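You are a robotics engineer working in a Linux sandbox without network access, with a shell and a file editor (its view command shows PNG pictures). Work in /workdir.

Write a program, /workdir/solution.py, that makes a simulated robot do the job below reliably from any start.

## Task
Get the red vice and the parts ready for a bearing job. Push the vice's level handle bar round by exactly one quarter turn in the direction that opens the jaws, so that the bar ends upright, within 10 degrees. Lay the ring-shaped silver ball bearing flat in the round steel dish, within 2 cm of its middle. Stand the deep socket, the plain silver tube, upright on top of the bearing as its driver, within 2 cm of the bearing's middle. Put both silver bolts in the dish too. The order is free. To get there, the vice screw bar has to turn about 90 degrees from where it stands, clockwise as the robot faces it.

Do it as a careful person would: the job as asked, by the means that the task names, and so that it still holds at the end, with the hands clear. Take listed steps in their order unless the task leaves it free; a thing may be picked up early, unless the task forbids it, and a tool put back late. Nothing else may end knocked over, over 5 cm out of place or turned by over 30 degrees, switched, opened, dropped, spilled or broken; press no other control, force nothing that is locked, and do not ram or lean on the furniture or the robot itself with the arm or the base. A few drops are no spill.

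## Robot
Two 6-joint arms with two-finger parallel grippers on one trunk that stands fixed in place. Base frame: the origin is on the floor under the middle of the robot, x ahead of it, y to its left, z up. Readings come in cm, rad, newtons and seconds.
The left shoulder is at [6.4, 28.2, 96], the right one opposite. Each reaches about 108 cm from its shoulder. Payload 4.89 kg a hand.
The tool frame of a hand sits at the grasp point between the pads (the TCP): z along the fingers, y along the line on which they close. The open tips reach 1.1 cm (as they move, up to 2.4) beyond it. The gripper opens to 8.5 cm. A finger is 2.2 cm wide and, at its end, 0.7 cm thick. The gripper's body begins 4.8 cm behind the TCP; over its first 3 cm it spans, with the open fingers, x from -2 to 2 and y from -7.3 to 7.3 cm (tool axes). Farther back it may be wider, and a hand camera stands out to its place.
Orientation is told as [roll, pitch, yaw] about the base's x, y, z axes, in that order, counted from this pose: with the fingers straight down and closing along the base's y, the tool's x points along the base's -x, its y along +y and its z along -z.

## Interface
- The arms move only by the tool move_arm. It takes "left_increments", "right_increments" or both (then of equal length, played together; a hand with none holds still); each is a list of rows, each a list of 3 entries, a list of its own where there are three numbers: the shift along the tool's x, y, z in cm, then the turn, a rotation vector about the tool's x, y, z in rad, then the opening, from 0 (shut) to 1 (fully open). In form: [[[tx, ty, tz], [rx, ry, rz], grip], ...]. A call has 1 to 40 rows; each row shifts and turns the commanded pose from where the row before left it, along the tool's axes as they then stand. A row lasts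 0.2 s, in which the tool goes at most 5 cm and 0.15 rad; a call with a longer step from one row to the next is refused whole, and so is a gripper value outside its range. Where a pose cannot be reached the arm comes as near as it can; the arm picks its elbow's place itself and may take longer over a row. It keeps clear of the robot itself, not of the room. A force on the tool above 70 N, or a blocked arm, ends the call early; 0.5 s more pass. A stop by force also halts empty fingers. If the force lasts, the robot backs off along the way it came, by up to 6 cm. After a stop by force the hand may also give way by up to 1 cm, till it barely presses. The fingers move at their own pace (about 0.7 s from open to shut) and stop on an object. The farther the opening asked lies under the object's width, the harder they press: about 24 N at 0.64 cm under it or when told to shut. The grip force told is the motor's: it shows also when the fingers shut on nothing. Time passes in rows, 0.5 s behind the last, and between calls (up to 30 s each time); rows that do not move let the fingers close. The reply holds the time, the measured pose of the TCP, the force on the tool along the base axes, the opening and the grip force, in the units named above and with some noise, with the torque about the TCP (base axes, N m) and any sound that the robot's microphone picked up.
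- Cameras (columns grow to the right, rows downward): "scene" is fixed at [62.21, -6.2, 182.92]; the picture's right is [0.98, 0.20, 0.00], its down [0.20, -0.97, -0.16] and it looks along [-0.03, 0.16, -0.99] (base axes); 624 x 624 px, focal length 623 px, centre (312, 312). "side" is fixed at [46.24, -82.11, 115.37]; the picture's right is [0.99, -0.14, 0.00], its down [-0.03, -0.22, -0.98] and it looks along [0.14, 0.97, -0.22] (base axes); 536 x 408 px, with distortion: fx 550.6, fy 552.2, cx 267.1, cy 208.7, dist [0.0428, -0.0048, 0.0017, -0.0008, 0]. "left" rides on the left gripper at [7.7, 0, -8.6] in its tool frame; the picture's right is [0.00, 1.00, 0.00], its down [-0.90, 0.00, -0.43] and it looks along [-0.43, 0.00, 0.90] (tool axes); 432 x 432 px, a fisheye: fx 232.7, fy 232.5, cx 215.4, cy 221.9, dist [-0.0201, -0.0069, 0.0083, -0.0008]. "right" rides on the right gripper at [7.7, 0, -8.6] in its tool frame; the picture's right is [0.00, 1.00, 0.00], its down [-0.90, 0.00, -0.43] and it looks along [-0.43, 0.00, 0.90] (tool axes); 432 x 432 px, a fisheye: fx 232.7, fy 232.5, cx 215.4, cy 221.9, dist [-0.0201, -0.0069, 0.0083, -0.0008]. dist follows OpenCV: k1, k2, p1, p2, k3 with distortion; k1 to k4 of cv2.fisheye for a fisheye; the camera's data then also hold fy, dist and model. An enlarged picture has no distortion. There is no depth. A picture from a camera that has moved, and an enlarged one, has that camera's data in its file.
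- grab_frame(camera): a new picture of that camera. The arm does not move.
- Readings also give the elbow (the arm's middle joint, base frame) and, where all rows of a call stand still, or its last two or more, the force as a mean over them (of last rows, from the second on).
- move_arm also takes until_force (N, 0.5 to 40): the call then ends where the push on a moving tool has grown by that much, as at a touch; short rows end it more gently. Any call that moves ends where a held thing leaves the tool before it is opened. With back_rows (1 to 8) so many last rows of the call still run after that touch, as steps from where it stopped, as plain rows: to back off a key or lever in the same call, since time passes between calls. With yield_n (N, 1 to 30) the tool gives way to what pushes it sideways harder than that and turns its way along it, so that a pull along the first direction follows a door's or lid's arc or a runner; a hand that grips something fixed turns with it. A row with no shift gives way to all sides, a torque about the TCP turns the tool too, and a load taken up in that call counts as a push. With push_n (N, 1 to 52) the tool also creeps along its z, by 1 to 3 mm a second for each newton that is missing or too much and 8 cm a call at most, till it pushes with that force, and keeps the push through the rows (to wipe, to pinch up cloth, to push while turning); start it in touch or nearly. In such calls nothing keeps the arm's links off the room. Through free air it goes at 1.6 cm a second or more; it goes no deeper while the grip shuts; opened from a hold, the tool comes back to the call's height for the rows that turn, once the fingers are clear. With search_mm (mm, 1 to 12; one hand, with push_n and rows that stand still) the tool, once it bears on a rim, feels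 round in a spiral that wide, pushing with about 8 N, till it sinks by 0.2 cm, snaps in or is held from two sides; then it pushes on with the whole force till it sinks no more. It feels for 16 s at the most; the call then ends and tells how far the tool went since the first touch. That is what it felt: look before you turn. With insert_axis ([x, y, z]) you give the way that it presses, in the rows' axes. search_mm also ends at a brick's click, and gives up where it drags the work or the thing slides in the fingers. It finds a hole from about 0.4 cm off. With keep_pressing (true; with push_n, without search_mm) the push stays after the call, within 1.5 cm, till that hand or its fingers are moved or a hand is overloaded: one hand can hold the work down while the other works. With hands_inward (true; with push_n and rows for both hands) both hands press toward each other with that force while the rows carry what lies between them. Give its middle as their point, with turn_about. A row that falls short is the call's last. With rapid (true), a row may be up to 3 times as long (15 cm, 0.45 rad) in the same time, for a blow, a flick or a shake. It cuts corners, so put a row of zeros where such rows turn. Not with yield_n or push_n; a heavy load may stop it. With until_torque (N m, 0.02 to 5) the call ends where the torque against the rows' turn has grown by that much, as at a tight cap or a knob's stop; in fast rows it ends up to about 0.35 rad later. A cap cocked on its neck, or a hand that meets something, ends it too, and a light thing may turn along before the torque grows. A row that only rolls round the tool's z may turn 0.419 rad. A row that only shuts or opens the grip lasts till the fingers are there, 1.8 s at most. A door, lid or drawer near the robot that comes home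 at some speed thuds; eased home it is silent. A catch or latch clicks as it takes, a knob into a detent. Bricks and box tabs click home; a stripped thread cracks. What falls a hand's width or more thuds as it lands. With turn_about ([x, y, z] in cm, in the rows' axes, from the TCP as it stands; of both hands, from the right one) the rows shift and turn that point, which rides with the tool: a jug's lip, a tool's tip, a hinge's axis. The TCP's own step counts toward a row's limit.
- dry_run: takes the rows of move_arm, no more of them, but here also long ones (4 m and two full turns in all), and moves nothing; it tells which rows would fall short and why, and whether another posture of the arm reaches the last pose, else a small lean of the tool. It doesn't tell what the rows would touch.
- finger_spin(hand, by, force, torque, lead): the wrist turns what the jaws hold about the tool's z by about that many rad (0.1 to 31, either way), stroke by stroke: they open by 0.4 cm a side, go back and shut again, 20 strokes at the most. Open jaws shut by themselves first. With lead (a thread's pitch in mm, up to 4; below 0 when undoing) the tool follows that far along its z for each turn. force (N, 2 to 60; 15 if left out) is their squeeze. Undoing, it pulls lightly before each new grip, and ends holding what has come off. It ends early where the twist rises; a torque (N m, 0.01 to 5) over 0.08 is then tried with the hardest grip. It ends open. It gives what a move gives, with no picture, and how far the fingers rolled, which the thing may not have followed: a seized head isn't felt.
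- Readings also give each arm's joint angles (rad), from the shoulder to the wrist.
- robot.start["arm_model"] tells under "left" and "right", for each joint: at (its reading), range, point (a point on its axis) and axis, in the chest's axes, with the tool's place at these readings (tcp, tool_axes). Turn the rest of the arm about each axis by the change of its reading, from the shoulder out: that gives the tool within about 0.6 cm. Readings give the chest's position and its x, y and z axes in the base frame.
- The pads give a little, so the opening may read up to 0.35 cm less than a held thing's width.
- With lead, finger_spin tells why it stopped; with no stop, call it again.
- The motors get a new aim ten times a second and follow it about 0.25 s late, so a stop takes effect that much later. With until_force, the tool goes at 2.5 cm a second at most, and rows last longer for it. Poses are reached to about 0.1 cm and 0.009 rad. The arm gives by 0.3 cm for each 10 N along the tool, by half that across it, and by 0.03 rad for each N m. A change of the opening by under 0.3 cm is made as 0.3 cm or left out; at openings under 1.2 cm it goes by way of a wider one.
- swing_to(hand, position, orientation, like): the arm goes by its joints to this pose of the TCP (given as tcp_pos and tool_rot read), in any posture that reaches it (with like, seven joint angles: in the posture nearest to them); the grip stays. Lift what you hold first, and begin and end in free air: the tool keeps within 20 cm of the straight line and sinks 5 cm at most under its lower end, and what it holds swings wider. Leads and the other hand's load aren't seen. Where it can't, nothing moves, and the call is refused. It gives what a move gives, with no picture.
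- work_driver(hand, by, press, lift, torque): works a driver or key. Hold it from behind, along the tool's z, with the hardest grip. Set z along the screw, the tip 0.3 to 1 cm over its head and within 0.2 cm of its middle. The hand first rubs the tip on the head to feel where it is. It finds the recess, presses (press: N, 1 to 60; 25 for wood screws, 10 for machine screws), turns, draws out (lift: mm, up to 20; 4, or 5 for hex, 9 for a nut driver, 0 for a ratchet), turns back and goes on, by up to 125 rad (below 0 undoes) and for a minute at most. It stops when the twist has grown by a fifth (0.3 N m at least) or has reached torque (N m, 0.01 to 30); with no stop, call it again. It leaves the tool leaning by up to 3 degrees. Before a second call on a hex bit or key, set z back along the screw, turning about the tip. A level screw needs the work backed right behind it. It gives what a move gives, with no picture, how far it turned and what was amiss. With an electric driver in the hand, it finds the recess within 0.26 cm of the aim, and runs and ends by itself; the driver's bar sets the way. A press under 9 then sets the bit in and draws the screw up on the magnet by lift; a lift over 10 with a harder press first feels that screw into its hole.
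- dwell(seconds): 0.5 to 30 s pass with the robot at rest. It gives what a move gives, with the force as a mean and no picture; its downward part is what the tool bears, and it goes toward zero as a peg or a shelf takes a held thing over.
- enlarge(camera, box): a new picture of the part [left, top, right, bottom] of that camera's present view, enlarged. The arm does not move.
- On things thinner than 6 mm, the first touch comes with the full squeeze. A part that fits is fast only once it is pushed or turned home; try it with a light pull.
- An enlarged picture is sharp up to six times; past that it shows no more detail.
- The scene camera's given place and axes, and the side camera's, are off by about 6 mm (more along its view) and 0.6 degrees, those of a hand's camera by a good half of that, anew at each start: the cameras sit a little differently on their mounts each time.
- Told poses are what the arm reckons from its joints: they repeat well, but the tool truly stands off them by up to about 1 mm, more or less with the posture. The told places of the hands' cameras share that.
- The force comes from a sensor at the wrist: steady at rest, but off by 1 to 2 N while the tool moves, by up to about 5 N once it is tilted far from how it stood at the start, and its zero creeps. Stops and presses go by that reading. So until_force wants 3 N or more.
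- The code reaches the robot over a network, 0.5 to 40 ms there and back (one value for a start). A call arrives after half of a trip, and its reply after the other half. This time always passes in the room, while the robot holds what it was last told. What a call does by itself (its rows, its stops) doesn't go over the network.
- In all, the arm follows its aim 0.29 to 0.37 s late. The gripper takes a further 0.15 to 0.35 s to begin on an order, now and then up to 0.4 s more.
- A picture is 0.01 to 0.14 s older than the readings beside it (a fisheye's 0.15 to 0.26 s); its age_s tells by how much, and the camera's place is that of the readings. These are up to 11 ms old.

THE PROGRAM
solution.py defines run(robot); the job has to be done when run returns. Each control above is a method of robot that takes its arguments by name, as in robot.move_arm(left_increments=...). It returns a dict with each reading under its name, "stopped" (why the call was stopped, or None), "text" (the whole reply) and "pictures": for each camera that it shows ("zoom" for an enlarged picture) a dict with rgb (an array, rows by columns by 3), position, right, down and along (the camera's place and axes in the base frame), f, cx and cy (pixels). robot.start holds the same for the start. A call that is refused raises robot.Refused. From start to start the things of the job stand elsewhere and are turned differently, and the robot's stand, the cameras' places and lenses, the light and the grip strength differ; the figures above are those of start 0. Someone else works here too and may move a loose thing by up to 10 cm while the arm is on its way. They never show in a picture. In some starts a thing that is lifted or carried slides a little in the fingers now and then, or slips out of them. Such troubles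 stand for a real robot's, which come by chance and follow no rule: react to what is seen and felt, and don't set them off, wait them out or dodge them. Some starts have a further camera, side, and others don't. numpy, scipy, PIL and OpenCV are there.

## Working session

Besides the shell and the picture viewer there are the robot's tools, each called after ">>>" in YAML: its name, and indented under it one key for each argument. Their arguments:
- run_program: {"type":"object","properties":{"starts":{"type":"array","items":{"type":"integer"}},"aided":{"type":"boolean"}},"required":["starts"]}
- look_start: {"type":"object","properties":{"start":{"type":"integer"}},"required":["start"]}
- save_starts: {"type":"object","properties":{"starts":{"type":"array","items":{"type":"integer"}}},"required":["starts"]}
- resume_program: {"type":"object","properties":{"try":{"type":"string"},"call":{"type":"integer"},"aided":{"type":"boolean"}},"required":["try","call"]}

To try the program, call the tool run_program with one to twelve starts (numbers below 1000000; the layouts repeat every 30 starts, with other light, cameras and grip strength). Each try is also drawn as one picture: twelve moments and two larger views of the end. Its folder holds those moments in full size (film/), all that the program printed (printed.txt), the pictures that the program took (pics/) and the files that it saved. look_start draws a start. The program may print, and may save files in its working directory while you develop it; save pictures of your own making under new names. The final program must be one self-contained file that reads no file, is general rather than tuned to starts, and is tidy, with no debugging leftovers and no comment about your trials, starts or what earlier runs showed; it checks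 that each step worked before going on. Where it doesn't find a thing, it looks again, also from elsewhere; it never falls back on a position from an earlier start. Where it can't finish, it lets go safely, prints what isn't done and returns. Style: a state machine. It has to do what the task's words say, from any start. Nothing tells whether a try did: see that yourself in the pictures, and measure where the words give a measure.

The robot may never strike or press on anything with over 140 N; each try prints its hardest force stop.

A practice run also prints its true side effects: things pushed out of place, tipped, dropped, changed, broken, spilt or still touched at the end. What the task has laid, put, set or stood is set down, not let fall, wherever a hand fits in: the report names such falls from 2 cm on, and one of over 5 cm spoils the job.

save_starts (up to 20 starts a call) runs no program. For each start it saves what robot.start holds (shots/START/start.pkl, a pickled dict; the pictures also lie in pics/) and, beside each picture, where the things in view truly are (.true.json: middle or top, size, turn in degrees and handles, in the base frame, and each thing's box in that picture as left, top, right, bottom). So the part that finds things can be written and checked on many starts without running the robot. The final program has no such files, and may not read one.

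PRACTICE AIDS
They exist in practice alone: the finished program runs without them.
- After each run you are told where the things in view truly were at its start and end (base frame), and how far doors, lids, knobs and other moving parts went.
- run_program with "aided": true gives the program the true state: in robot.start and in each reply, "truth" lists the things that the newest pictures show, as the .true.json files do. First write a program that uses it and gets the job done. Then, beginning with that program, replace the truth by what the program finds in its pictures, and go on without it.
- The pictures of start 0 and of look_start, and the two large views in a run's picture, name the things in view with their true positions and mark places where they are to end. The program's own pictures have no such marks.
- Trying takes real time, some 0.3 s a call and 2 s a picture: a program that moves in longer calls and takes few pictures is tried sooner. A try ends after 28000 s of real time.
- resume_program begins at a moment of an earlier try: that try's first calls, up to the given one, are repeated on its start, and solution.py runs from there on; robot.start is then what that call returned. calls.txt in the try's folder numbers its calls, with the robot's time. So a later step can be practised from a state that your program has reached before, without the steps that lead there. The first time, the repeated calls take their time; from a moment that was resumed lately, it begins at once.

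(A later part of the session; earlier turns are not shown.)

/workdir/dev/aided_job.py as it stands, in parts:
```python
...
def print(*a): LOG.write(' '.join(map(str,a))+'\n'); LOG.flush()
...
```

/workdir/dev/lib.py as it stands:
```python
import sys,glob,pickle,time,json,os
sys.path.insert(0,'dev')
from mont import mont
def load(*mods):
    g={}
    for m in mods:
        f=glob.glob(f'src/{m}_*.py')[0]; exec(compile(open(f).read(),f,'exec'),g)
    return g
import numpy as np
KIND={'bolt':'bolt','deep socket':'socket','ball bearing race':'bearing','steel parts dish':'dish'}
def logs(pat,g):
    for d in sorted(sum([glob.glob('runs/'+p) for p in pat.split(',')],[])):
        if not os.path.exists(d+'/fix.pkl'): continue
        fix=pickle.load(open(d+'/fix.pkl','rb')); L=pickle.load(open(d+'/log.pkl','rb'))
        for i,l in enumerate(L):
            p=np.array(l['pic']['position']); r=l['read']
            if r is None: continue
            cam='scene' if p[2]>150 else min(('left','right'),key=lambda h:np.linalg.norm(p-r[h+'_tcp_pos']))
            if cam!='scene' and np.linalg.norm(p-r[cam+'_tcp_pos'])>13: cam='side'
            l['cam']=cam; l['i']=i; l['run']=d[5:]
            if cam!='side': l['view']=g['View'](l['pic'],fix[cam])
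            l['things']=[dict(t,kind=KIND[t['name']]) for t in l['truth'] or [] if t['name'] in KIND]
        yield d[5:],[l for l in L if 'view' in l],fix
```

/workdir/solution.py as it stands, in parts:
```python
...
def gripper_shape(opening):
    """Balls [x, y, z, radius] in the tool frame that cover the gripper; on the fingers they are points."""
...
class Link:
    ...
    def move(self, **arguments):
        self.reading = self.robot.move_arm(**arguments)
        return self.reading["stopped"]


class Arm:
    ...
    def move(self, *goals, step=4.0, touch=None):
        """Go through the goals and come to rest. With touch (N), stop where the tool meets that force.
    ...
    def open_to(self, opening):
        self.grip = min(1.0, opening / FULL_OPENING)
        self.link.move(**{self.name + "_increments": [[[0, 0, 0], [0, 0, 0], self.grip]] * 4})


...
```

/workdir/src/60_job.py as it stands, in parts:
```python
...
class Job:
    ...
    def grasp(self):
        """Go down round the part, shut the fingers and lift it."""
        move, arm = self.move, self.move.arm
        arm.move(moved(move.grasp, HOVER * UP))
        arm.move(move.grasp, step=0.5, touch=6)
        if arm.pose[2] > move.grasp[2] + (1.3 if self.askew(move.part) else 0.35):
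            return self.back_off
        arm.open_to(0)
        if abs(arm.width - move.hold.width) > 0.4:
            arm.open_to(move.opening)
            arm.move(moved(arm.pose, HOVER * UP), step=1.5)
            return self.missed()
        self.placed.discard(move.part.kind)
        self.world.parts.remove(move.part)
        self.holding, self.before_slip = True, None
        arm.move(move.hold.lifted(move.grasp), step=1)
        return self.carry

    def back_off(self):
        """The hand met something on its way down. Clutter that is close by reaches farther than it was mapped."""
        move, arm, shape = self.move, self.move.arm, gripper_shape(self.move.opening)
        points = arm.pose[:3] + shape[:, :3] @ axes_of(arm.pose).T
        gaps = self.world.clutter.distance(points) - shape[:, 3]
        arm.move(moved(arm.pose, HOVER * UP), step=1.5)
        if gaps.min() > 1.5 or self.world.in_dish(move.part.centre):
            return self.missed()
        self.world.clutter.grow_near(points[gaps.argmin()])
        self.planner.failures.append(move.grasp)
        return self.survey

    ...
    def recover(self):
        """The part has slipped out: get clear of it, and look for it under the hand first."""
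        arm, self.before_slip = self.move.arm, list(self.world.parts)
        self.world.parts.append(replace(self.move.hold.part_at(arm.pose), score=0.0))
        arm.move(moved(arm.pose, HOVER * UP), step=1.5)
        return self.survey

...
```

>>> run_program:
  starts: [420,421,426,428,431,435,437,441,442,443,444,447]

```text
start 420: the program ran to its end; ended at 303 s after 157 calls; force stops 0; side effects: none; picture: runs/042_start420/film.png
truly, at the start (base frame, cm): vice screw bar middle [55.0, 12.0, 84.6], turned to 0.0 degrees (shut 0.0, open 200.0); ball bearing race middle [68.1, -7.2, 80.6], turned 40.0 degrees; steel parts dish middle [83.2, 12.7, 82.1], turned 3.0 degrees; deep socket middle [67.8, -16.7, 83.0], turned -99.0 degrees; bolt middle [83.9, -11.2, 80.9], turned 125.0 degrees; bolt middle [90.3, -2.1, 80.9], turned 108.0 degrees; bench grinder plug middle [64.8, 29.5, 88.5], turned 90.0 degrees; vice jaw middle [62.5, 12.0, 87.0], slid to 0.0 (shut 0.0, open 8.0); bench grinder cord middle [71.3, 33.9, 81.2]; bench grinder wheels middle [83.0, 50.0, 92.5], turned to 0.0 degrees (shut 0.0, open 180.0)
truly, at the end (base frame, cm): vice screw bar middle [54.8, 12.0, 84.6], turned to 91.6 degrees (shut 0.0, open 200.0); ball bearing race middle [83.2, 12.6, 82.0], turned 99.0 degrees; steel parts dish middle [83.2, 12.7, 82.1], turned 3.0 degrees; deep socket middle [83.3, 12.7, 85.6], turned -99.0 degrees; bolt middle [79.8, 12.7, 82.3], turned 89.0 degrees; bolt middle [86.9, 13.7, 82.3], turned 107.0 degrees; bench grinder plug middle [64.8, 29.5, 88.5], turned 90.0 degrees
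truly, parts that move: vice screw bar turns from 0 (shut) to 200 (open) degrees: 0 at the start, 0 to 91.6 on the way, 91.6 at the end; vice jaw slides from 0 (shut) to 80 (open) mm: 0 at the start, 0 to 1.5 on the way, 1.5 at the end; bench grinder wheels turns from 0 (shut) to 180 (open) degrees: 0 at the start, 0 to 0 on the way, 0 at the end; shop scale tare button slides from 0 (shut) to 2 (open) mm: -0 at the start, -0 to -0 on the way, -0 at the end
The job is done.

start 421: the program ran to its end; ended at 365 s after 192 calls; force stops 0; side effects: none; picture: runs/042_start421/film.png
truly, at the start (base frame, cm): vice screw bar middle [55.0, 7.0, 84.6], turned to 0.0 degrees (shut 0.0, open 200.0); ball bearing race middle [93.2, -8.5, 80.6], turned -93.0 degrees; steel parts dish middle [94.7, 16.1, 82.1], turned -59.0 degrees; deep socket middle [73.4, -15.6, 83.0], turned 83.0 degrees; bolt middle [87.2, -15.3, 80.9], turned -3.0 degrees; bolt middle [68.0, -30.1, 80.9], turned -40.0 degrees; bench grinder plug middle [64.8, 24.5, 88.5], turned 90.0 degrees; vice jaw middle [62.5, 7.0, 87.0], slid to 0.0 (shut 0.0, open 8.0); bench grinder cord middle [71.3, 28.9, 81.2]; bench grinder wheels middle [83.0, 45.0, 92.5], turned to 0.0 degrees (shut 0.0, open 180.0)
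truly, at the end (base frame, cm): vice screw bar middle [54.8, 7.0, 84.6], turned to 91.8 degrees (shut 0.0, open 200.0); ball bearing race middle [95.4, 15.6, 82.0], turned -48.0 degrees; steel parts dish middle [94.7, 16.1, 82.1], turned -59.0 degrees; deep socket middle [95.3, 15.7, 85.6], turned 104.0 degrees; bolt middle [92.1, 17.7, 82.1], turned 72.0 degrees; bolt middle [98.7, 16.3, 82.3], turned 79.0 degrees; bench grinder plug middle [64.8, 24.5, 88.5], turned 90.0 degrees
truly, parts that move: vice screw bar turns from 0 (shut) to 200 (open) degrees: 0 at the start, 0 to 91.8 on the way, 91.8 at the end; vice jaw slides from 0 (shut) to 80 (open) mm: 0 at the start, 0 to 1.5 on the way, 1.5 at the end; bench grinder wheels turns from 0 (shut) to 180 (open) degrees: 0 at the start, 0 to 0 on the way, 0 at the end; shop scale tare button slides from 0 (shut) to 2 (open) mm: -0 at the start, -0 to -0 on the way, -0 at the end
The job is done.

start 426: the program ran to its end; ended at 488 s after 271 calls; force stops 0; side effects: none; picture: runs/042_start426/film.png
truly, at the start (base frame, cm): vice screw bar middle [55.0, 12.0, 84.6], turned to 0.0 degrees (shut 0.0, open 200.0); ball bearing race middle [68.9, 1.2, 80.6], turned -27.0 degrees; steel parts dish middle [86.3, 31.4, 82.1], turned 173.0 degrees; deep socket middle [70.7, -26.6, 83.0], turned -149.0 degrees; bolt middle [89.0, -27.0, 80.9], turned -128.0 degrees; bolt middle [83.7, -19.7, 80.9], turned -45.0 degrees; vice jaw middle [62.5, 12.0, 87.0], slid to 0.0 (shut 0.0, open 8.0); bench grinder plug middle [64.9, 29.5, 88.5], turned 90.0 degrees; bench grinder cord middle [71.3, 33.9, 81.2]
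truly, at the end (base frame, cm): vice screw bar middle [54.8, 12.0, 84.6], turned to 91.3 degrees (shut 0.0, open 200.0); ball bearing race middle [86.2, 31.6, 82.0], turned -148.0 degrees; steel parts dish middle [86.3, 31.4, 82.1], turned 173.0 degrees; deep socket middle [86.2, 32.1, 85.6], turned -53.0 degrees; bolt middle [88.8, 29.3, 82.3], turned -135.0 degrees; bolt middle [83.4, 34.3, 82.3], turned 50.0 degrees; bench grinder plug middle [64.9, 29.5, 88.5], turned 90.0 degrees
truly, parts that move: vice screw bar turns from 0 (shut) to 200 (open) degrees: 0 at the start, 0 to 91.3 on the way, 91.3 at the end; vice jaw slides from 0 (shut) to 80 (open) mm: 0 at the start, 0 to 1.5 on the way, 1.5 at the end; bench grinder wheels turns from 0 (shut) to 180 (open) degrees: 0 at the start, 0 to 0 on the way, 0 at the end; shop scale tare button slides from 0 (shut) to 2 (open) mm: -0 at the start, -0 to -0 on the way, -0 at the end
The job is done.

start 428: the program ran to its end; ended at 384 s after 195 calls; force stops 0; side effects: none; picture: runs/042_start428/film.png
truly, at the start (base frame, cm): vice screw bar middle [55.0, 12.0, 84.6], turned to 0.0 degrees (shut 0.0, open 200.0); ball bearing race middle [77.0, -16.0, 80.6], turned -124.0 degrees; steel parts dish middle [86.1, 13.6, 82.1], turned -26.0 degrees; deep socket middle [71.3, 0.5, 83.0], turned -156.0 degrees; bolt middle [67.8, -6.6, 80.9], turned -46.0 degrees; bolt middle [75.8, -25.2, 80.9], turned -64.0 degrees; vice jaw middle [62.5, 12.0, 87.0], slid to 0.0 (shut 0.0, open 8.0); bench grinder plug middle [64.9, 29.5, 88.5], turned 90.0 degrees; bench grinder cord middle [71.3, 33.9, 81.2]
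truly, at the end (base frame, cm): vice screw bar middle [54.8, 12.0, 84.6], turned to 89.3 degrees (shut 0.0, open 200.0); ball bearing race middle [86.2, 13.7, 82.0], turned -48.0 degrees; steel parts dish middle [86.1, 13.6, 82.1], turned -26.0 degrees; deep socket middle [86.4, 13.8, 85.6], turned -142.0 degrees; bolt middle [83.0, 11.8, 82.3], turned -60.0 degrees; bolt middle [89.3, 15.5, 82.3], turned -59.0 degrees; bench grinder plug middle [64.9, 29.5, 88.5], turned 90.0 degrees
truly, parts that move: vice screw bar turns from 0 (shut) to 200 (open) degrees: 0 at the start, 0 to 89.3 on the way, 89.3 at the end; vice jaw slides from 0 (shut) to 80 (open) mm: 0 at the start, 0 to 1.5 on the way, 1.5 at the end; bench grinder wheels turns from 0 (shut) to 180 (open) degrees: 0 at the start, 0 to 0 on the way, 0 at the end; shop scale tare button slides from 0 (shut) to 2 (open) mm: -0 at the start, -0 to -0 on the way, -0 at the end
The job is done.

start 431: the program ran to its end; ended at 316 s after 161 calls; force stops 0; side effects: none; picture: runs/042_start431/film.png
truly, at the start (base frame, cm): vice screw bar middle [55.0, 12.0, 84.6], turned to 0.0 degrees (shut 0.0, open 200.0); ball bearing race middle [92.5, -6.8, 80.6], turned 53.0 degrees; steel parts dish middle [85.2, 15.8, 82.1], turned -127.0 degrees; deep socket middle [89.9, -22.7, 83.0], turned -130.0 degrees; bolt middle [90.3, 0.9, 80.9], turned 47.0 degrees; bolt middle [62.1, -22.8, 80.7], turned -6.0 degrees; bench grinder plug middle [64.9, 29.5, 88.5], turned 90.0 degrees; vice jaw middle [62.5, 12.0, 87.0], slid to 0.0 (shut 0.0, open 8.0); bench grinder cord middle [71.3, 33.9, 81.2]; bench grinder wheels middle [83.0, 50.0, 92.5], turned to 0.0 degrees (shut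 0.0, open 180.0)
truly, at the end (base frame, cm): vice screw bar middle [54.8, 12.0, 84.6], turned to 89.9 degrees (shut 0.0, open 200.0); ball bearing race middle [85.3, 15.9, 82.0], turned 54.0 degrees; steel parts dish middle [85.2, 15.8, 82.1], turned -127.0 degrees; deep socket middle [85.4, 16.0, 85.6], turned -131.0 degrees; bolt middle [89.2, 15.4, 82.3], turned 84.0 degrees; bolt middle [81.5, 14.6, 82.3], turned -74.0 degrees; bench grinder plug middle [64.9, 29.5, 88.5], turned 90.0 degrees
truly, parts that move: vice screw bar turns from 0 (shut) to 200 (open) degrees: 0 at the start, 0 to 89.9 on the way, 89.9 at the end; vice jaw slides from 0 (shut) to 80 (open) mm: 0 at the start, 0 to 1.5 on the way, 1.5 at the end; bench grinder wheels turns from 0 (shut) to 180 (open) degrees: 0 at the start, 0 to 0 on the way, 0 at the end; shop scale tare button slides from 0 (shut) to 2 (open) mm: -0 at the start, -0 to -0 on the way, -0 at the end
The job is done.

start 435: the program ran to its end; ended at 418 s after 206 calls; force stops 0; side effects: none; picture: runs/042_start435/film.png
truly, at the start (base frame, cm): vice screw bar middle [55.0, 7.0, 84.6], turned to 0.0 degrees (shut 0.0, open 200.0); ball bearing race middle [78.2, -14.5, 80.6], turned -104.0 degrees; steel parts dish middle [100.0, 18.7, 82.1], turned -92.0 degrees; deep socket middle [68.4, -5.3, 83.0], turned 121.0 degrees; bolt middle [86.2, -7.9, 80.9], turned -151.0 degrees; bolt middle [95.0, -5.9, 80.9], turned -42.0 degrees; bench grinder plug middle [64.8, 24.5, 88.5], turned 90.0 degrees; vice jaw middle [62.5, 7.0, 87.0], slid to 0.0 (shut 0.0, open 8.0); bench grinder cord middle [71.3, 28.9, 81.2]; bench grinder wheels middle [83.0, 45.0, 92.5], turned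 to 0.0 degrees (shut 0.0, open 180.0)
truly, at the end (base frame, cm): vice screw bar middle [54.8, 7.0, 84.6], turned to 91.6 degrees (shut 0.0, open 200.0); ball bearing race middle [100.1, 18.7, 82.0], turned -48.0 degrees; steel parts dish middle [100.0, 18.7, 82.1], turned -92.0 degrees; deep socket middle [100.1, 18.6, 85.6], turned -148.0 degrees; bolt middle [103.5, 16.9, 82.1], turned -115.0 degrees; bolt middle [101.0, 22.9, 82.3], turned -6.0 degrees; bench grinder plug middle [64.8, 24.5, 88.5], turned 90.0 degrees
truly, parts that move: vice screw bar turns from 0 (shut) to 200 (open) degrees: 0 at the start, 0 to 91.6 on the way, 91.6 at the end; vice jaw slides from 0 (shut) to 80 (open) mm: 0 at the start, 0 to 1.5 on the way, 1.5 at the end; bench grinder wheels turns from 0 (shut) to 180 (open) degrees: 0 at the start, 0 to 0 on the way, 0 at the end; shop scale tare button slides from 0 (shut) to 2 (open) mm: -0 at the start, -0 to -0 on the way, -0 at the end
The job is done.

start 437: the program ran to its end; ended at 435 s after 214 calls; force stops 0; side effects: none; picture: runs/042_start437/film.png
truly, at the start (base frame, cm): vice screw bar middle [55.0, 12.0, 84.6], turned to 0.0 degrees (shut 0.0, open 200.0); ball bearing race middle [68.3, -20.6, 80.6], turned -21.0 degrees; steel parts dish middle [89.5, 29.4, 82.1], turned 26.0 degrees; deep socket middle [77.3, -5.5, 83.0], turned 117.0 degrees; bolt middle [83.2, -24.7, 80.9], turned 78.0 degrees; bolt middle [82.2, 4.4, 80.9], turned 12.0 degrees; vice jaw middle [62.5, 12.0, 87.0], slid to 0.0 (shut 0.0, open 8.0); bench grinder plug middle [64.9, 29.5, 88.5], turned 90.0 degrees; bench grinder cord middle [71.3, 33.9, 81.2]
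truly, at the end (base frame, cm): vice screw bar middle [54.8, 12.0, 84.6], turned to 89.6 degrees (shut 0.0, open 200.0); ball bearing race middle [89.5, 29.3, 82.0], turned -21.0 degrees; steel parts dish middle [89.5, 29.4, 82.1], turned 26.0 degrees; deep socket middle [89.6, 29.4, 85.6], turned 118.0 degrees; bolt middle [86.4, 27.6, 82.3], turned -60.0 degrees; bolt middle [92.0, 32.1, 82.3], turned -50.0 degrees; bench grinder plug middle [64.9, 29.5, 88.5], turned 90.0 degrees
truly, parts that move: vice screw bar turns from 0 (shut) to 200 (open) degrees: 0 at the start, 0 to 89.6 on the way, 89.6 at the end; vice jaw slides from 0 (shut) to 80 (open) mm: 0 at the start, 0 to 1.5 on the way, 1.5 at the end; bench grinder wheels turns from 0 (shut) to 180 (open) degrees: 0 at the start, 0 to 0 on the way, 0 at the end; shop scale tare button slides from 0 (shut) to 2 (open) mm: -0 at the start, -0 to -0 on the way, -0 at the end
The job is done.

start 441: the program ran to its end; ended at 385 s after 229 calls; force stops 0; side effects: none; picture: runs/042_start441/film.png
truly, at the start (base frame, cm): vice screw bar middle [55.0, 7.0, 84.6], turned to 0.0 degrees (shut 0.0, open 200.0); ball bearing race middle [90.0, -27.4, 80.6], turned 26.0 degrees; steel parts dish middle [89.5, -10.5, 82.1], turned -179.0 degrees; deep socket middle [62.3, -8.1, 83.0], turned 140.0 degrees; bolt middle [75.8, -27.7, 80.9], turned -41.0 degrees; bolt middle [61.9, -19.3, 80.9], turned 67.0 degrees; vice jaw middle [62.5, 7.0, 87.0], slid to 0.0 (shut 0.0, open 8.0); bench grinder plug middle [64.8, 24.5, 88.5], turned 90.0 degrees; bench grinder cord middle [71.3, 28.9, 81.2]
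truly, at the end (base frame, cm): vice screw bar middle [54.8, 7.0, 84.6], turned to 89.8 degrees (shut 0.0, open 200.0); ball bearing race middle [89.5, -10.4, 82.0], turned -34.0 degrees; steel parts dish middle [89.5, -10.5, 82.1], turned -179.0 degrees; deep socket middle [89.3, -10.4, 85.6], turned 126.0 degrees; bolt middle [87.6, -7.5, 82.3], turned 30.0 degrees; bolt middle [92.4, -13.6, 82.3], turned 40.0 degrees; bench grinder plug middle [64.8, 24.5, 88.5], turned 90.0 degrees
truly, parts that move: vice screw bar turns from 0 (shut) to 200 (open) degrees: 0 at the start, 0 to 89.8 on the way, 89.8 at the end; vice jaw slides from 0 (shut) to 80 (open) mm: 0 at the start, 0 to 1.5 on the way, 1.5 at the end; bench grinder wheels turns from 0 (shut) to 180 (open) degrees: 0 at the start, 0 to 0 on the way, 0 at the end; shop scale tare button slides from 0 (shut) to 2 (open) mm: -0 at the start, -0 to -0 on the way, -0 at the end
The job is done.

start 442: the program ran to its end; ended at 405 s after 211 calls; force stops 0; side effects: none; picture: runs/042_start442/film.png
truly, at the start (base frame, cm): vice screw bar middle [50.9, -26.9, 84.6], turned to 0.0 degrees (shut 0.0, open 200.0); ball bearing race middle [48.9, -61.8, 80.6], turned -136.0 degrees; steel parts dish middle [89.6, -41.6, 82.1], turned -148.0 degrees; deep socket middle [58.7, -64.8, 83.0], turned 19.0 degrees; bolt middle [63.9, -58.7, 80.9], turned -68.0 degrees; bolt middle [36.7, -58.2, 80.9], turned 133.0 degrees; bench grinder plug middle [70.2, -21.5, 88.5], turned 45.0 degrees; vice jaw middle [56.2, -32.1, 87.0], slid to 0.0 (shut 0.0, open 8.0); bench grinder cord middle [77.9, -22.9, 81.2]
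truly, at the end (base frame, cm): vice screw bar middle [50.8, -26.7, 84.6], turned to 93.4 degrees (shut 0.0, open 200.0); ball bearing race middle [89.7, -41.4, 82.0], turned -73.0 degrees; steel parts dish middle [89.6, -41.6, 82.1], turned -148.0 degrees; deep socket middle [89.7, -41.3, 85.6], turned 26.0 degrees; bolt middle [86.5, -43.2, 82.3], turned -61.0 degrees; bolt middle [92.4, -39.0, 82.3], turned 133.0 degrees; vice jaw middle [56.1, -32.0, 87.0], slid to 0.16 (shut 0.0, open 8.0)
truly, parts that move: vice screw bar turns from 0 (shut) to 200 (open) degrees: 0 at the start, 0 to 93.4 on the way, 93.4 at the end; vice jaw slides from 0 (shut) to 80 (open) mm: 0 at the start, 0 to 1.6 on the way, 1.6 at the end; bench grinder wheels turns from 0 (shut) to 180 (open) degrees: 0 at the start, 0 to 0 on the way, 0 at the end; shop scale tare button slides from 0 (shut) to 2 (open) mm: -0 at the start, -0 to -0 on the way, -0 at the end
The job is done.

start 443: the program ran to its end; ended at 458 s after 221 calls; force stops 0; side effects: none; picture: runs/042_start443/film.png
truly, at the start (base frame, cm): vice screw bar middle [72.0, 15.0, 84.6], turned to 0.0 degrees (shut 0.0, open 200.0); ball bearing race middle [68.7, -6.9, 80.6], turned -175.0 degrees; steel parts dish middle [80.3, -17.6, 82.1], turned -93.0 degrees; deep socket middle [51.8, 0.6, 83.0], turned -162.0 degrees; bolt middle [33.9, -21.5, 80.9], turned 51.0 degrees; bolt middle [45.2, 1.4, 80.9], turned -167.0 degrees; shop scale tare button middle [64.9, -39.0, 86.4], slid to -0.0 (shut 0.0, open 0.2); vice jaw middle [72.0, 7.6, 87.0], slid to 0.0 (shut 0.0, open 8.0); shop scale middle [50.5, -45.0, 101.0], turned 90.0 degrees; bench grinder plug middle [89.5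, 5.2, 88.5], turned 0.0 degrees; pine block middle [87.0, -51.0, 81.7], turned 106.0 degrees
truly, at the end (base frame, cm): vice screw bar middle [72.0, 15.2, 84.6], turned to 93.5 degrees (shut 0.0, open 200.0); ball bearing race middle [80.4, -17.7, 82.0], turned 6.0 degrees; steel parts dish middle [80.3, -17.6, 82.1], turned -93.0 degrees; deep socket middle [80.4, -17.5, 85.6], turned -158.0 degrees; bolt middle [83.6, -20.9, 82.3], turned 42.0 degrees; bolt middle [80.4, -14.3, 82.3], turned -166.0 degrees; shop scale middle [50.5, -45.0, 101.0], turned 90.0 degrees; shop scale tare button middle [64.9, -39.0, 86.4], slid to -0.0 (shut 0.0, open 0.2)
truly, parts that move: vice screw bar turns from 0 (shut) to 200 (open) degrees: 0 at the start, 0 to 93.5 on the way, 93.5 at the end; shop scale tare button slides from 0 (shut) to 2 (open) mm: -0 at the start, -0 to -0 on the way, -0 at the end; vice jaw slides from 0 (shut) to 80 (open) mm: 0 at the start, 0 to 1.6 on the way, 1.6 at the end; bench grinder wheels turns from 0 (shut) to 180 (open) degrees: 0 at the start, 0 to 0 on the way, 0 at the end
The job is done.

start 444: the program ran to its end; ended at 427 s after 201 calls; force stops 0; side effects: none; picture: runs/042_start444/film.png
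truly, at the start (base frame, cm): vice screw bar middle [55.0, 12.0, 84.6], turned to 0.0 degrees (shut 0.0, open 200.0); ball bearing race middle [84.3, -1.2, 80.6], turned -66.0 degrees; steel parts dish middle [91.6, 27.7, 82.1], turned 159.0 degrees; deep socket middle [61.9, -19.2, 83.0], turned 0.0 degrees; bolt middle [81.2, -26.0, 80.9], turned -65.0 degrees; bolt middle [87.9, -13.6, 80.9], turned -100.0 degrees; bench grinder plug middle [64.9, 29.5, 88.5], turned 90.0 degrees; vice jaw middle [62.5, 12.0, 87.0], slid to 0.0 (shut 0.0, open 8.0); bench grinder cord middle [71.3, 33.9, 81.2]; bench grinder wheels middle [83.0, 50.0, 92.5], turned to 0.0 degrees (shut 0.0, open 180.0)
truly, at the end (base frame, cm): vice screw bar middle [54.8, 12.0, 84.6], turned to 90.3 degrees (shut 0.0, open 200.0); ball bearing race middle [91.6, 27.6, 82.0], turned 172.0 degrees; steel parts dish middle [91.6, 27.7, 82.1], turned 159.0 degrees; deep socket middle [91.5, 27.6, 85.6], turned -1.0 degrees; bolt middle [89.7, 31.2, 82.3], turned 36.0 degrees; bolt middle [92.6, 24.3, 82.3], turned -163.0 degrees; bench grinder plug middle [64.9, 29.5, 88.5], turned 90.0 degrees
truly, parts that move: vice screw bar turns from 0 (shut) to 200 (open) degrees: 0 at the start, 0 to 90.3 on the way, 90.3 at the end; vice jaw slides from 0 (shut) to 80 (open) mm: 0 at the start, 0 to 1.5 on the way, 1.5 at the end; bench grinder wheels turns from 0 (shut) to 180 (open) degrees: 0 at the start, 0 to 0 on the way, 0 at the end; shop scale tare button slides from 0 (shut) to 2 (open) mm: -0 at the start, -0 to -0 on the way, -0 at the end
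The job is done.

start 447: the program ran to its end; ended at 321 s after 158 calls; force stops 0; side effects: none; picture: runs/042_start447/film.png
truly, at the start (base frame, cm): vice screw bar middle [55.0, 12.0, 84.6], turned to 0.0 degrees (shut 0.0, open 200.0); ball bearing race middle [69.0, -5.5, 80.6], turned 17.0 degrees; steel parts dish middle [95.4, 27.3, 82.1], turned 95.0 degrees; deep socket middle [80.9, -25.1, 83.0], turned -172.0 degrees; bolt middle [78.7, 6.0, 80.9], turned 85.0 degrees; bolt middle [75.7, -18.6, 80.9], turned -53.0 degrees; bench grinder plug middle [64.9, 29.5, 88.5], turned 90.0 degrees; bench grinder cord middle [71.3, 33.9, 81.2]; vice jaw middle [62.5, 12.0, 87.0], slid to 0.0 (shut 0.0, open 8.0); bench grinder wheels middle [83.0, 50.0, 92.5], turned to 0.0 degrees (shut 0.0, open 180.0)
truly, at the end (base frame, cm): vice screw bar middle [54.8, 12.0, 84.6], turned to 89.6 degrees (shut 0.0, open 200.0); ball bearing race middle [95.3, 27.3, 82.0], turned 77.0 degrees; steel parts dish middle [95.4, 27.3, 82.1], turned 95.0 degrees; deep socket middle [95.3, 27.5, 85.6], turned -82.0 degrees; bolt middle [99.0, 29.3, 82.3], turned 113.0 degrees; bolt middle [93.3, 24.0, 82.3], turned -45.0 degrees; bench grinder plug middle [64.9, 29.5, 88.5], turned 90.0 degrees
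truly, parts that move: vice screw bar turns from 0 (shut) to 200 (open) degrees: 0 at the start, 0 to 89.6 on the way, 89.6 at the end; vice jaw slides from 0 (shut) to 80 (open) mm: 0 at the start, 0 to 1.5 on the way, 1.5 at the end; bench grinder wheels turns from 0 (shut) to 180 (open) degrees: 0 at the start, 0 to 0 on the way, 0 at the end; shop scale tare button slides from 0 (shut) to 2 (open) mm: -0 at the start, -0 to -0 on the way, -0 at the end
The job is done.
```

```bash
cd /workdir; cat dev/events.py; head -30 runs/042_start426/calls.txt; ls runs/042_start426
```

```text
import glob,re,sys,numpy as np
n=0
for f in sorted(glob.glob('runs/%s/log.txt'%sys.argv[1])):
    L=[l for l in open(f) if not l.startswith('      ') and l.strip()]
    if any('INJ' in l for l in L): continue
    last=None; ev=[]; kind=None; n+=1
    for i,l in enumerate(L):
        m=re.search(r'(?:^survey>\w+ \[.*?\] dish\[|s dish\[)([-\d.]+), ([-\d.]+)',l)
        if l.startswith(('choose>approach','replan>carry')): kind=re.search(r'(left|right) ([a-z~]+)',l).group(2)
        if m:
            p=np.array([float(m.group(1)),float(m.group(2))])
            if last is not None and np.linalg.norm(p-last)>1: ev.append('dish %.1f at %s(%s)'%(np.linalg.norm(p-last),l.split()[0],kind))
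            last=p
        if l.startswith('aim>replan'): ev.append('aim>replan')
        if l.startswith('set_down>replan'): ev.append('sd>replan(%s)'%kind)
        if '>recover' in l.split()[0]: ev.append('slip(%s,%s)'%(kind,l.split('>')[0]))
        if l.startswith('aim>') and kind=='bolt':
            for z,t in re.findall(r'bolt\[[-\d.]+, [-\d.]+, ([\d.]+)\] y-?\d+ t(\d+)',l):
                if 82.9<float(z)<85.3: ev.append('low bolt z%s t%s'%(z,t))
    if ev: print(f.split('/')[1],ev[:12])
print(n)
1 0.1 s grab_frame
2 0.4 s enlarge
3 3.8 s move_arm
4 6.6 s move_arm
5 6.6 s grab_frame
6 8.1 s move_arm
7 10.7 s move_arm
8 10.7 s grab_frame
9 14.4 s move_arm
10 14.4 s grab_frame
11 20.2 s move_arm
12 20.3 s grab_frame
13 23.7 s move_arm
14 23.7 s grab_frame
15 26.4 s move_arm
16 27.8 s move_arm
17 30.8 s move_arm
18 30.9 s grab_frame
19 34.5 s move_arm
20 34.5 s grab_frame
21 40.4 s move_arm
22 40.4 s grab_frame
23 43.8 s move_arm
24 43.9 s grab_frame
25 46.5 s move_arm
26 46.5 s enlarge
27 46.6 s enlarge
28 46.6 s enlarge
29 46.6 s enlarge
30 46.7 s enlarge
calls.txt
film
film.png
pics
printed.txt
solution.py
```

View /workdir/runs/042_start426/film.png

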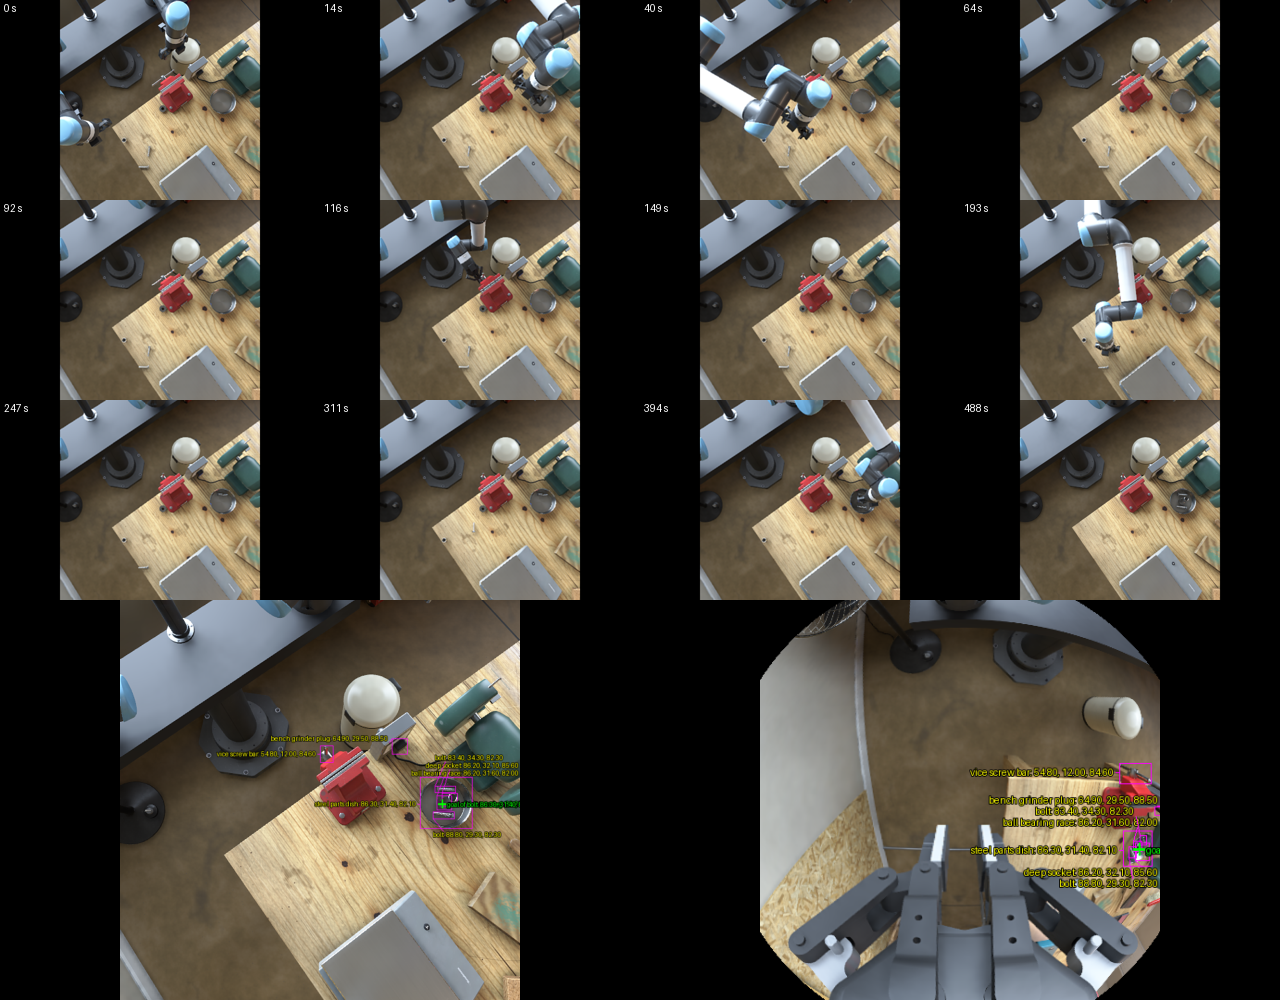

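```bash
cd /workdir && cat dev/seq.py; cat dev/trace.py; ls runs/042_start426/pics | head -50; cat runs/042_start426/pics/$(ls runs/042_start426/pics | grep json | tail -5 | head -1); cat dev/env.py; cat dev/mc_any.py
```

```text
import sys; sys.path.insert(0,'dev')
from env import *
RUN={7:'013_start45',12:'013_start17',17:'012_start12'}
def sim(vy,dish,parts=None,seed=0,verbose=False,run=None,placed=()):
    rng=np.random.default_rng(seed)
    parts=parts or [('bolt',84,vy-24,rng.uniform(0,360)),('bolt',70,vy-30,rng.uniform(0,360)),('socket',92,vy-32),('bearing',79,vy-33)]
    w,arms,pl=env(run or RUN[vy],vy,dish,parts)
    j=Job.__new__(Job); j.world,j.planner,j.arms,j.tries,j.placed=w,pl,arms,Counter(),set(placed); j.bar_upright=True; j.misses=[]; j.before_slip=None; j.eyes=type("E",(),dict(mistakes=[]))(); out=[]; t0=time.time()
    while j.choose()==j.approach and len(out)<14:
        m=j.move; out.append('%s%s%s%.0f'%(m.arm.name[0],m.part.kind[:2]+{'ACROSS':'','STAND_UP':'^','ENDWISE':'='}[m.style.name],'>' if m.to_dish else '_',m.cost))
        if verbose: print(m.part.kind,show(m),'|',why(m.arm,w,m.place,m.part.width+.8,ignore=[m.part]))
        p=m.hold.part_at(m.place); g=w.ground(p.centre)+np.r_[rng.normal(0,.15,2),0]
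        j.placed.discard(p.kind)
        if m.to_dish: j.placed.add(p.kind)
        if p.kind=='socket' and m.to_dish: g[2]+=1.2
        w.parts[w.parts.index(m.part)]=Part.resting(p.kind,g,level(heading_of(p.axis)+rng.normal(0,.04)) if p.lying else UP)
    ok=j.socket_stood() and not j.waiting()
    return ('ok  ' if ok else 'FAIL')+' '+' '.join(out)+' %.0fs'%(time.time()-t0)
if __name__=='__main__':
    for vy,x,dy in eval(sys.argv[1]): print(vy,x,dy,sim(vy,[x,vy+dy],seed=x+int(dy),verbose=len(sys.argv)>2),flush=True)


# ---- development tracing ----
import pickle, time, traceback
_LOG=open('log.txt','w'); _PICS=[]; _T0=time.process_time(); _STATE=['']
def _p(*a): _LOG.write(' '.join(map(str,a))+'\n'); _LOG.flush()
def _r(x): return np.round(np.array(x,float),2).tolist()
def _d(p):
    if p is None: return 'None'
    if isinstance(p,Part): return '%s%s h%d s%.2f'%(p.kind+'~'*int(p.lying and p.kind=='socket'),_r(p.centre),np.degrees(heading_of(p.axis)),p.score)
    if isinstance(p,Vice): return 'vice%s h%.1f a%.1f s%.2f'%(_r(p.centre),np.degrees(p.heading),np.degrees(p.angle),p.score)
    if isinstance(p,Dish): return 'dish%s s%.2f'%(_r(p.centre),p.score)
    return str(p)
def _truth(tr): return ' '.join('%s%s y%d t%d'%(t['name'][-6:],t['centre'],t['yaw'],t['tilt']) for t in tr or [] if t['name'] in('bolt','deep socket','ball bearing race','steel parts dish'))
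class _Robot:
    def __init__(s,r): s.r=r; s.start=r.start; s.Refused=r.Refused; s.job=None; s.truth=None
    def __getattr__(s,name):
        def call(**kw):
            out=getattr(s.r,name)(**kw)
            if name in('grab_frame','enlarge'):
                s.truth=out.get('truth')
                _PICS.append(dict(name=_STATE[0]+'_'+kw['camera'],cam=kw['camera'],pic=list(out['pictures'].values())[0],truth=s.truth,fix=s.job.eyes.fixes[kw['camera']],read={k:v for k,v in s.job.arms[0].link.reading.items() if k not in('pictures','truth','text','arm_model')}))
            if name=='move_arm' and 'out of reach' in out['text']: _p('    REACH',[l for l in out['text'].split('\n') if 'out of reach' in l][0][:200])
            if 'leant' in out['text']: _p('    LEANT',[l for l in out['text'].split('\n') if 'leant' in l][0][:200])
            return out
        return call
_move=Arm.move
def _mv(self,*goals,**kw):
    st=_move(self,*goals,**kw)
    if st: _p('    stop',self.name,st.replace('the force on the tool changed by as much as was asked','TOUCH')[:70],'err',_r(self.pose-goals[-1])[:3],'w',self.width,'F',_r(self.link.reading[self.name+'_force']))
    return st
Arm.move=_mv
_search=search
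def search(view,guesses,half,count=1,fine=False,plane=np.eye(3)):
    f=_search(view,guesses,half,count,fine,plane)
    if fine or f[0].score>.15 and not isinstance(f[0],Part): _p('      pic%d'%(len(_PICS)-1),'fine' if fine else 'rough',_d(f[0]))
    return f
def _wrap(name):
    f=getattr(Job,name)
    def g(self):
        _STATE[0]=name
        try: nxt=f(self)
        except Exception: _p('    EXC',traceback.format_exc()); raise
        w=self.world; x=''
        if name=='calibrate' or name=='feel_bench': x='bench %.2f marks %d'%(w.bench,len(self.marks))
        if name=='locate': x=_d(w.vice)+' parks %s'%[_r(a.park) for a in self.arms]
        if name=='map_bench': x=_d(w.vice)+' dish %s'%_r(w.dish)
        if name=='survey': x='dish%s '%_r(w.dish[:2])+' '.join(map(_d,w.parts))
        if name in('choose','replan') and self.move: m=self.move; x='%s %s %s %s open %.1f -> %s cost %.1f'%(m.arm.name,_d(m.part),'DISH' if m.to_dish else 'bench',_r(m.grasp),m.opening,_r(m.place) if m.place is not None else None,m.cost)
        if name in('approach','aim'): x=_d(self.move.part)+' | truth '+_truth(self.robot.truth)
        if name=='check_rim': x='dish%s '%_r(w.dish[:2])+'DISH'*self.move.to_dish+' out %.1f'%apart(self.move.hold.part_at(self.move.arm.pose).centre,w.dish)+' | truth '+_truth(self.robot.truth)
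        if name=='grasp': x='w %.2f'%self.move.arm.width
        _p('%s>%s'%(name,getattr(nxt,'__name__',None)),'[%d cpu %d]'%(self.arms[0].link.reading['time_s'],time.process_time()-_T0),x)
        return nxt
    g.__name__=name; setattr(Job,name,g)
#INJECT
for _n in 'locate calibrate map_bench feel_bench turn_bar survey choose approach grasp back_off carry check_rim aim replan set_down recover finish'.split(): _wrap(_n)
def run(robot):
    r=_Robot(robot); j=r.job=Job(r)
    try: j.run()
    finally:
        pickle.dump(_PICS,open('pics.pkl','wb')); w=j.world
        pickle.dump(dict(marks=j.marks,shots=j.shots,fixes=j.eyes.fixes,bench=w.bench,vice=w.vice and (w.vice.centre,w.vice.heading),dish=w.dish,clutter=w.clutter and (w.clutter.corner,w.clutter.axes,w.clutter.distances.astype(np.float32))),open('world.pkl','wb'))
000_left.json
000_left.png
000_right.json
000_right.png
000_scene.json
000_scene.png
000_side.json
000_side.png
001_scene.json
001_scene.png
002_zoom.json
002_zoom.png
006_scene.json
006_scene.png
009_left.json
009_left.png
012_left.json
012_left.png
015_left.json
015_left.png
017_left.json
017_left.png
022_right.json
022_right.png
025_right.json
025_right.png
028_right.json
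028_right.png
030_right.json
030_right.png
033_zoom.json
033_zoom.png
034_zoom.json
034_zoom.png
035_zoom.json
035_zoom.png
036_zoom.json
036_zoom.png
037_zoom.json
037_zoom.png
038_zoom.json
038_zoom.png
039_scene.json
039_scene.png
040_zoom.json
040_zoom.png
041_scene.json
041_scene.png
042_zoom.json
042_zoom.png
{"position": [80.15, -7.47, 190.67], "right": [0.5865, 0.81, 0.0], "down": [0.7974, -0.5774, -0.1756], "along": [-0.1423, 0.103, -0.9845], "f": 2177.3, "cx": 308.2, "cy": -548.8, "age_s": 0.044}import sys; sys.path.insert(0,'dev')
from lib import *
import cv2
G=load('00','10','30','40','50','60'); globals().update(G)
class FakeArm(Arm):
    pose=None
def env(run,vy,dish,parts):
    W=pickle.load(open(f'runs/{run}/world.pkl','rb'))
    class R: start=pickle.load(open('shots/%d/start.pkl'%(int(run.split('start')[1])%30%20),'rb'))
    link=Link(R); arms=[FakeArm(link,'left'),FakeArm(link,'right')]
    w=World(W['bench'],cv2.convexHull(W['marks'][:,:2].astype(np.float32))[:,0],Vice(np.array([54.8,vy,84.6]),0.),None,np.r_[dish,W['bench']])
    import t53; w.clutter=t53.rebuild('runs/'+run)[0].clutter
    for k,x,y,*h in parts: w.parts.append(Part.resting(k,w.ground(np.array([x,y,0.])),level(np.radians(h[0])) if h else UP))
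    return w,arms,Planner(w,arms)
def why(arm,w,pose,opening,load=None,ignore=()):
    ok,links=arm.posture(pose[None]); shape=gripper_shape(opening)
    pts=np.r_[pose[:3]+shape[:,:3]@axes_of(pose).T,links[0]]; rad=np.r_[shape[:,3],np.full(links.shape[1],5.)]
    out=[]
    for name,f in [('vice',w.vice.distance),('clutter',w.clutter.distance),('dish',w.dish_distance)]+[(p.kind,p.distance) for p in w.parts if p not in ignore]:
        g=f(pts)-rad; i=g.argmin()
        if g[i]<1.5: out.append('%s %.2f@%s'%(name,g[i],np.round(shape[i,:3],1).tolist() if i<len(shape) else 'link%d'%(i-len(shape))))
    return ('' if ok[0] else 'UNREACH ')+'; '.join(out)
def show(m): return None if m is None else '%s %s %s -> %s cost %.1f'%(m.arm.name,'DISH' if m.to_dish else 'bench',np.round(m.grasp,2).tolist(),np.round(m.place,2).tolist(),m.cost)
import sys; sys.path.insert(0,'dev')
from env import *
import t53, re, os
def mk(run):
    w=t53.rebuild('runs/'+run)[0]; W=pickle.load(open(f'runs/{run}/world.pkl','rb'))
    n=int(run.split('start')[1])
    f=[f'shots/{k}/start.pkl' for k in (n,n%30,n%30%20) if os.path.exists(f'shots/{k}/start.pkl')][0]
    class R: start=pickle.load(open(f,'rb'))
    link=Link(R); arms=[FakeArm(link,'left'),FakeArm(link,'right')]
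    l=[x for x in open(f'runs/{run}/log.txt') if x.startswith('survey>choose')]
    w.dish=np.r_[eval(re.search(r'dish(\[[^\]]*\])',l[0]).group(1)),w.bench]; w.extend_outline(ring(w.dish,UP,DISH_FLOOR_RADIUS))
    first=[Part.resting(k,w.ground(np.array(eval(c))),level(np.radians(float(h))) if k=='bolt' else UP) for k,c,h in re.findall(r'(bolt|bearing|socket)(\[[^\]]*\]) h(\S+)',l[0])]
    return w,arms,first
def drop(w,kind,a,b,rng):
    for _ in range(500):
        place=a+(b-a)*min(1,rng.uniform(0,1.15))+np.r_[rng.normal(0,2,2),0]; h=rng.uniform(0,6.28)
        s=Part.resting(kind,w.ground(place),UP if kind=='bearing' or (kind=='socket' and rng.random()<.3) else level(h))
        pts=s.surface()
        if w.distance(pts).min()>-0.1 and w.inside_edge(place)>1 and (w.in_dish(place) or apart(place,w.dish)>DISH_RADIUS): break
    s.score=.65; return s
def sim(w,arms,first,rng,verbose=False):
    w.parts=[replace(p) for p in first]; pl=Planner(w,arms); true=None
    j=Job.__new__(Job); j.world,j.planner,j.arms,j.tries,j.placed=w,pl,arms,Counter(),set(); j.bar_upright=True; j.misses=[]; j.before_slip=None; j.eyes=type("E",(),dict(mistakes=[]))(); out=[]; t0=time.time()
    slip=rng.integers(4); shove=rng.integers(8); count=0
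    while j.choose()==j.approach and len(out)<24:
        m=j.move; j.before_slip=None
        if count==shove and not w.in_dish(m.part.centre):
            shove=-1; w.parts.remove(m.part)
            for _ in range(200):
                p=replace(m.part.turned(rng.uniform(-.5,.5)),centre=m.part.centre+level(rng.uniform(0,6.28))*rng.uniform(6,10))
                if w.distance(p.surface()).min()>.8 and w.inside_edge(p.centre)>2 and apart(p.centre,w.dish)>9: break
            else: p=m.part
            w.parts.append(p); out.append('SHOVE[%.0f %.0f]'%tuple(p.centre[:2])); continue
        if m.style is Style.STAND_UP and not m.part.mouth_seen:
            seen=replace(m.part,axis=true,mouth_seen=True); w.parts[w.parts.index(m.part)]=seen
            if true@level(m.grasp[5])>0: out.append('?'); continue
            m.part=seen; m.hold=replace(m.hold,part=Hold.taken(seen,m.grasp,m.style).part)
        out.append('%s%s%s%.0f'%(m.arm.name[0],m.part.kind[:2]+{'ACROSS':'','STAND_UP':'^','ENDWISE':'='}[m.style.name],'>' if m.to_dish else '_',m.cost))
        if verbose: print(m.part.kind,m.part.centre.round(1),show(m))
        p=m.hold.part_at(m.place); g=w.ground(p.centre)+np.r_[rng.normal(0,.15,2),0]
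        j.placed.discard(p.kind); w.parts.remove(m.part); count+=m.to_dish
        if m.to_dish and count-1==slip:
            slip=-1; j.before_slip=list(w.parts); s=drop(w,p.kind,m.part.centre,p.centre,rng)
            if s.fallen: true=s.axis*rng.choice([-1,1])
            w.parts.append(s); out.append('SLIP%s[%.1f %.1f h%d r%.1f]'%('~'*s.fallen,*s.centre[:2],np.degrees(heading_of(s.axis)),apart(s.centre,w.dish))); continue
        if m.to_dish: j.placed.add(p.kind)
        if p.kind=='socket' and m.to_dish: g[2]+=1.2
        if p.fallen:
            true=level(heading_of(p.axis*np.sign(m.part.axis@true))+rng.normal(0,.04)); g[:2]+=rng.normal(0,.4,2)
            new=Part.resting('socket',g,true*rng.choice([-1,1])); new.score=.6
        else: new=Part.resting(p.kind,g,level(heading_of(p.axis)+rng.normal(0,.04)) if p.lying else UP)
        w.parts.append(new)
    ok=j.socket_stood() and not j.waiting()
    return ('ok  ' if ok else 'FAIL')+' '+' '.join(out)+' %.0fs'%(time.time()-t0)
if __name__=='__main__':
    for run in sys.argv[1].split(','):
        w,arms,first=mk(run); print(run,'dish',w.dish[:2].round(1),'vice',w.vice.centre[:2].round(1),flush=True)
        for seed in eval(sys.argv[2]):
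            rng=np.random.default_rng(seed+1000*int(run.split('start')[1]))
            print('  ',seed,sim(w,arms,first,rng,len(sys.argv)>3),flush=True)
```

```bash
cd /workdir && cp -r src dev/src_042 && python - <<'P'
p='src/60_job.py'; s=open(p).read()
def sub(a,b):
    global s
    assert s.count(a)==1,a
    s=s.replace(a,b)
sub('''        if abs(arm.width - move.hold.width) > 0.4:
            arm.open_to(move.opening)
''','''        if abs(arm.width - move.hold.width) > 0.4:
            print(f"The fingers didn't get hold of the {move.part.kind}; looking again.")
            arm.open_to(move.opening)
''')
sub('''        move, arm, shape = self.move, self.move.arm, gripper_shape(self.move.opening)
''','''        move, arm, shape = self.move, self.move.arm, gripper_shape(self.move.opening)
        print(f"The hand touched something on its way to the {move.part.kind}; looking again.")
''')
sub('''        arm, self.before_slip = self.move.arm, list(self.world.parts)
''','''        print(f"The {self.move.part.kind} slipped out of the fingers; looking for it.")
        arm, self.before_slip = self.move.arm, list(self.world.parts)
''')
open(p,'w').write(s)
P
cat src/*.py > solution.py && awk 'length>120' solution.py | wc -l && python -c "import ast;ast.parse(open('solution.py').read())" && cp solution.py dev/solution_043.py
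```

```text
0
```

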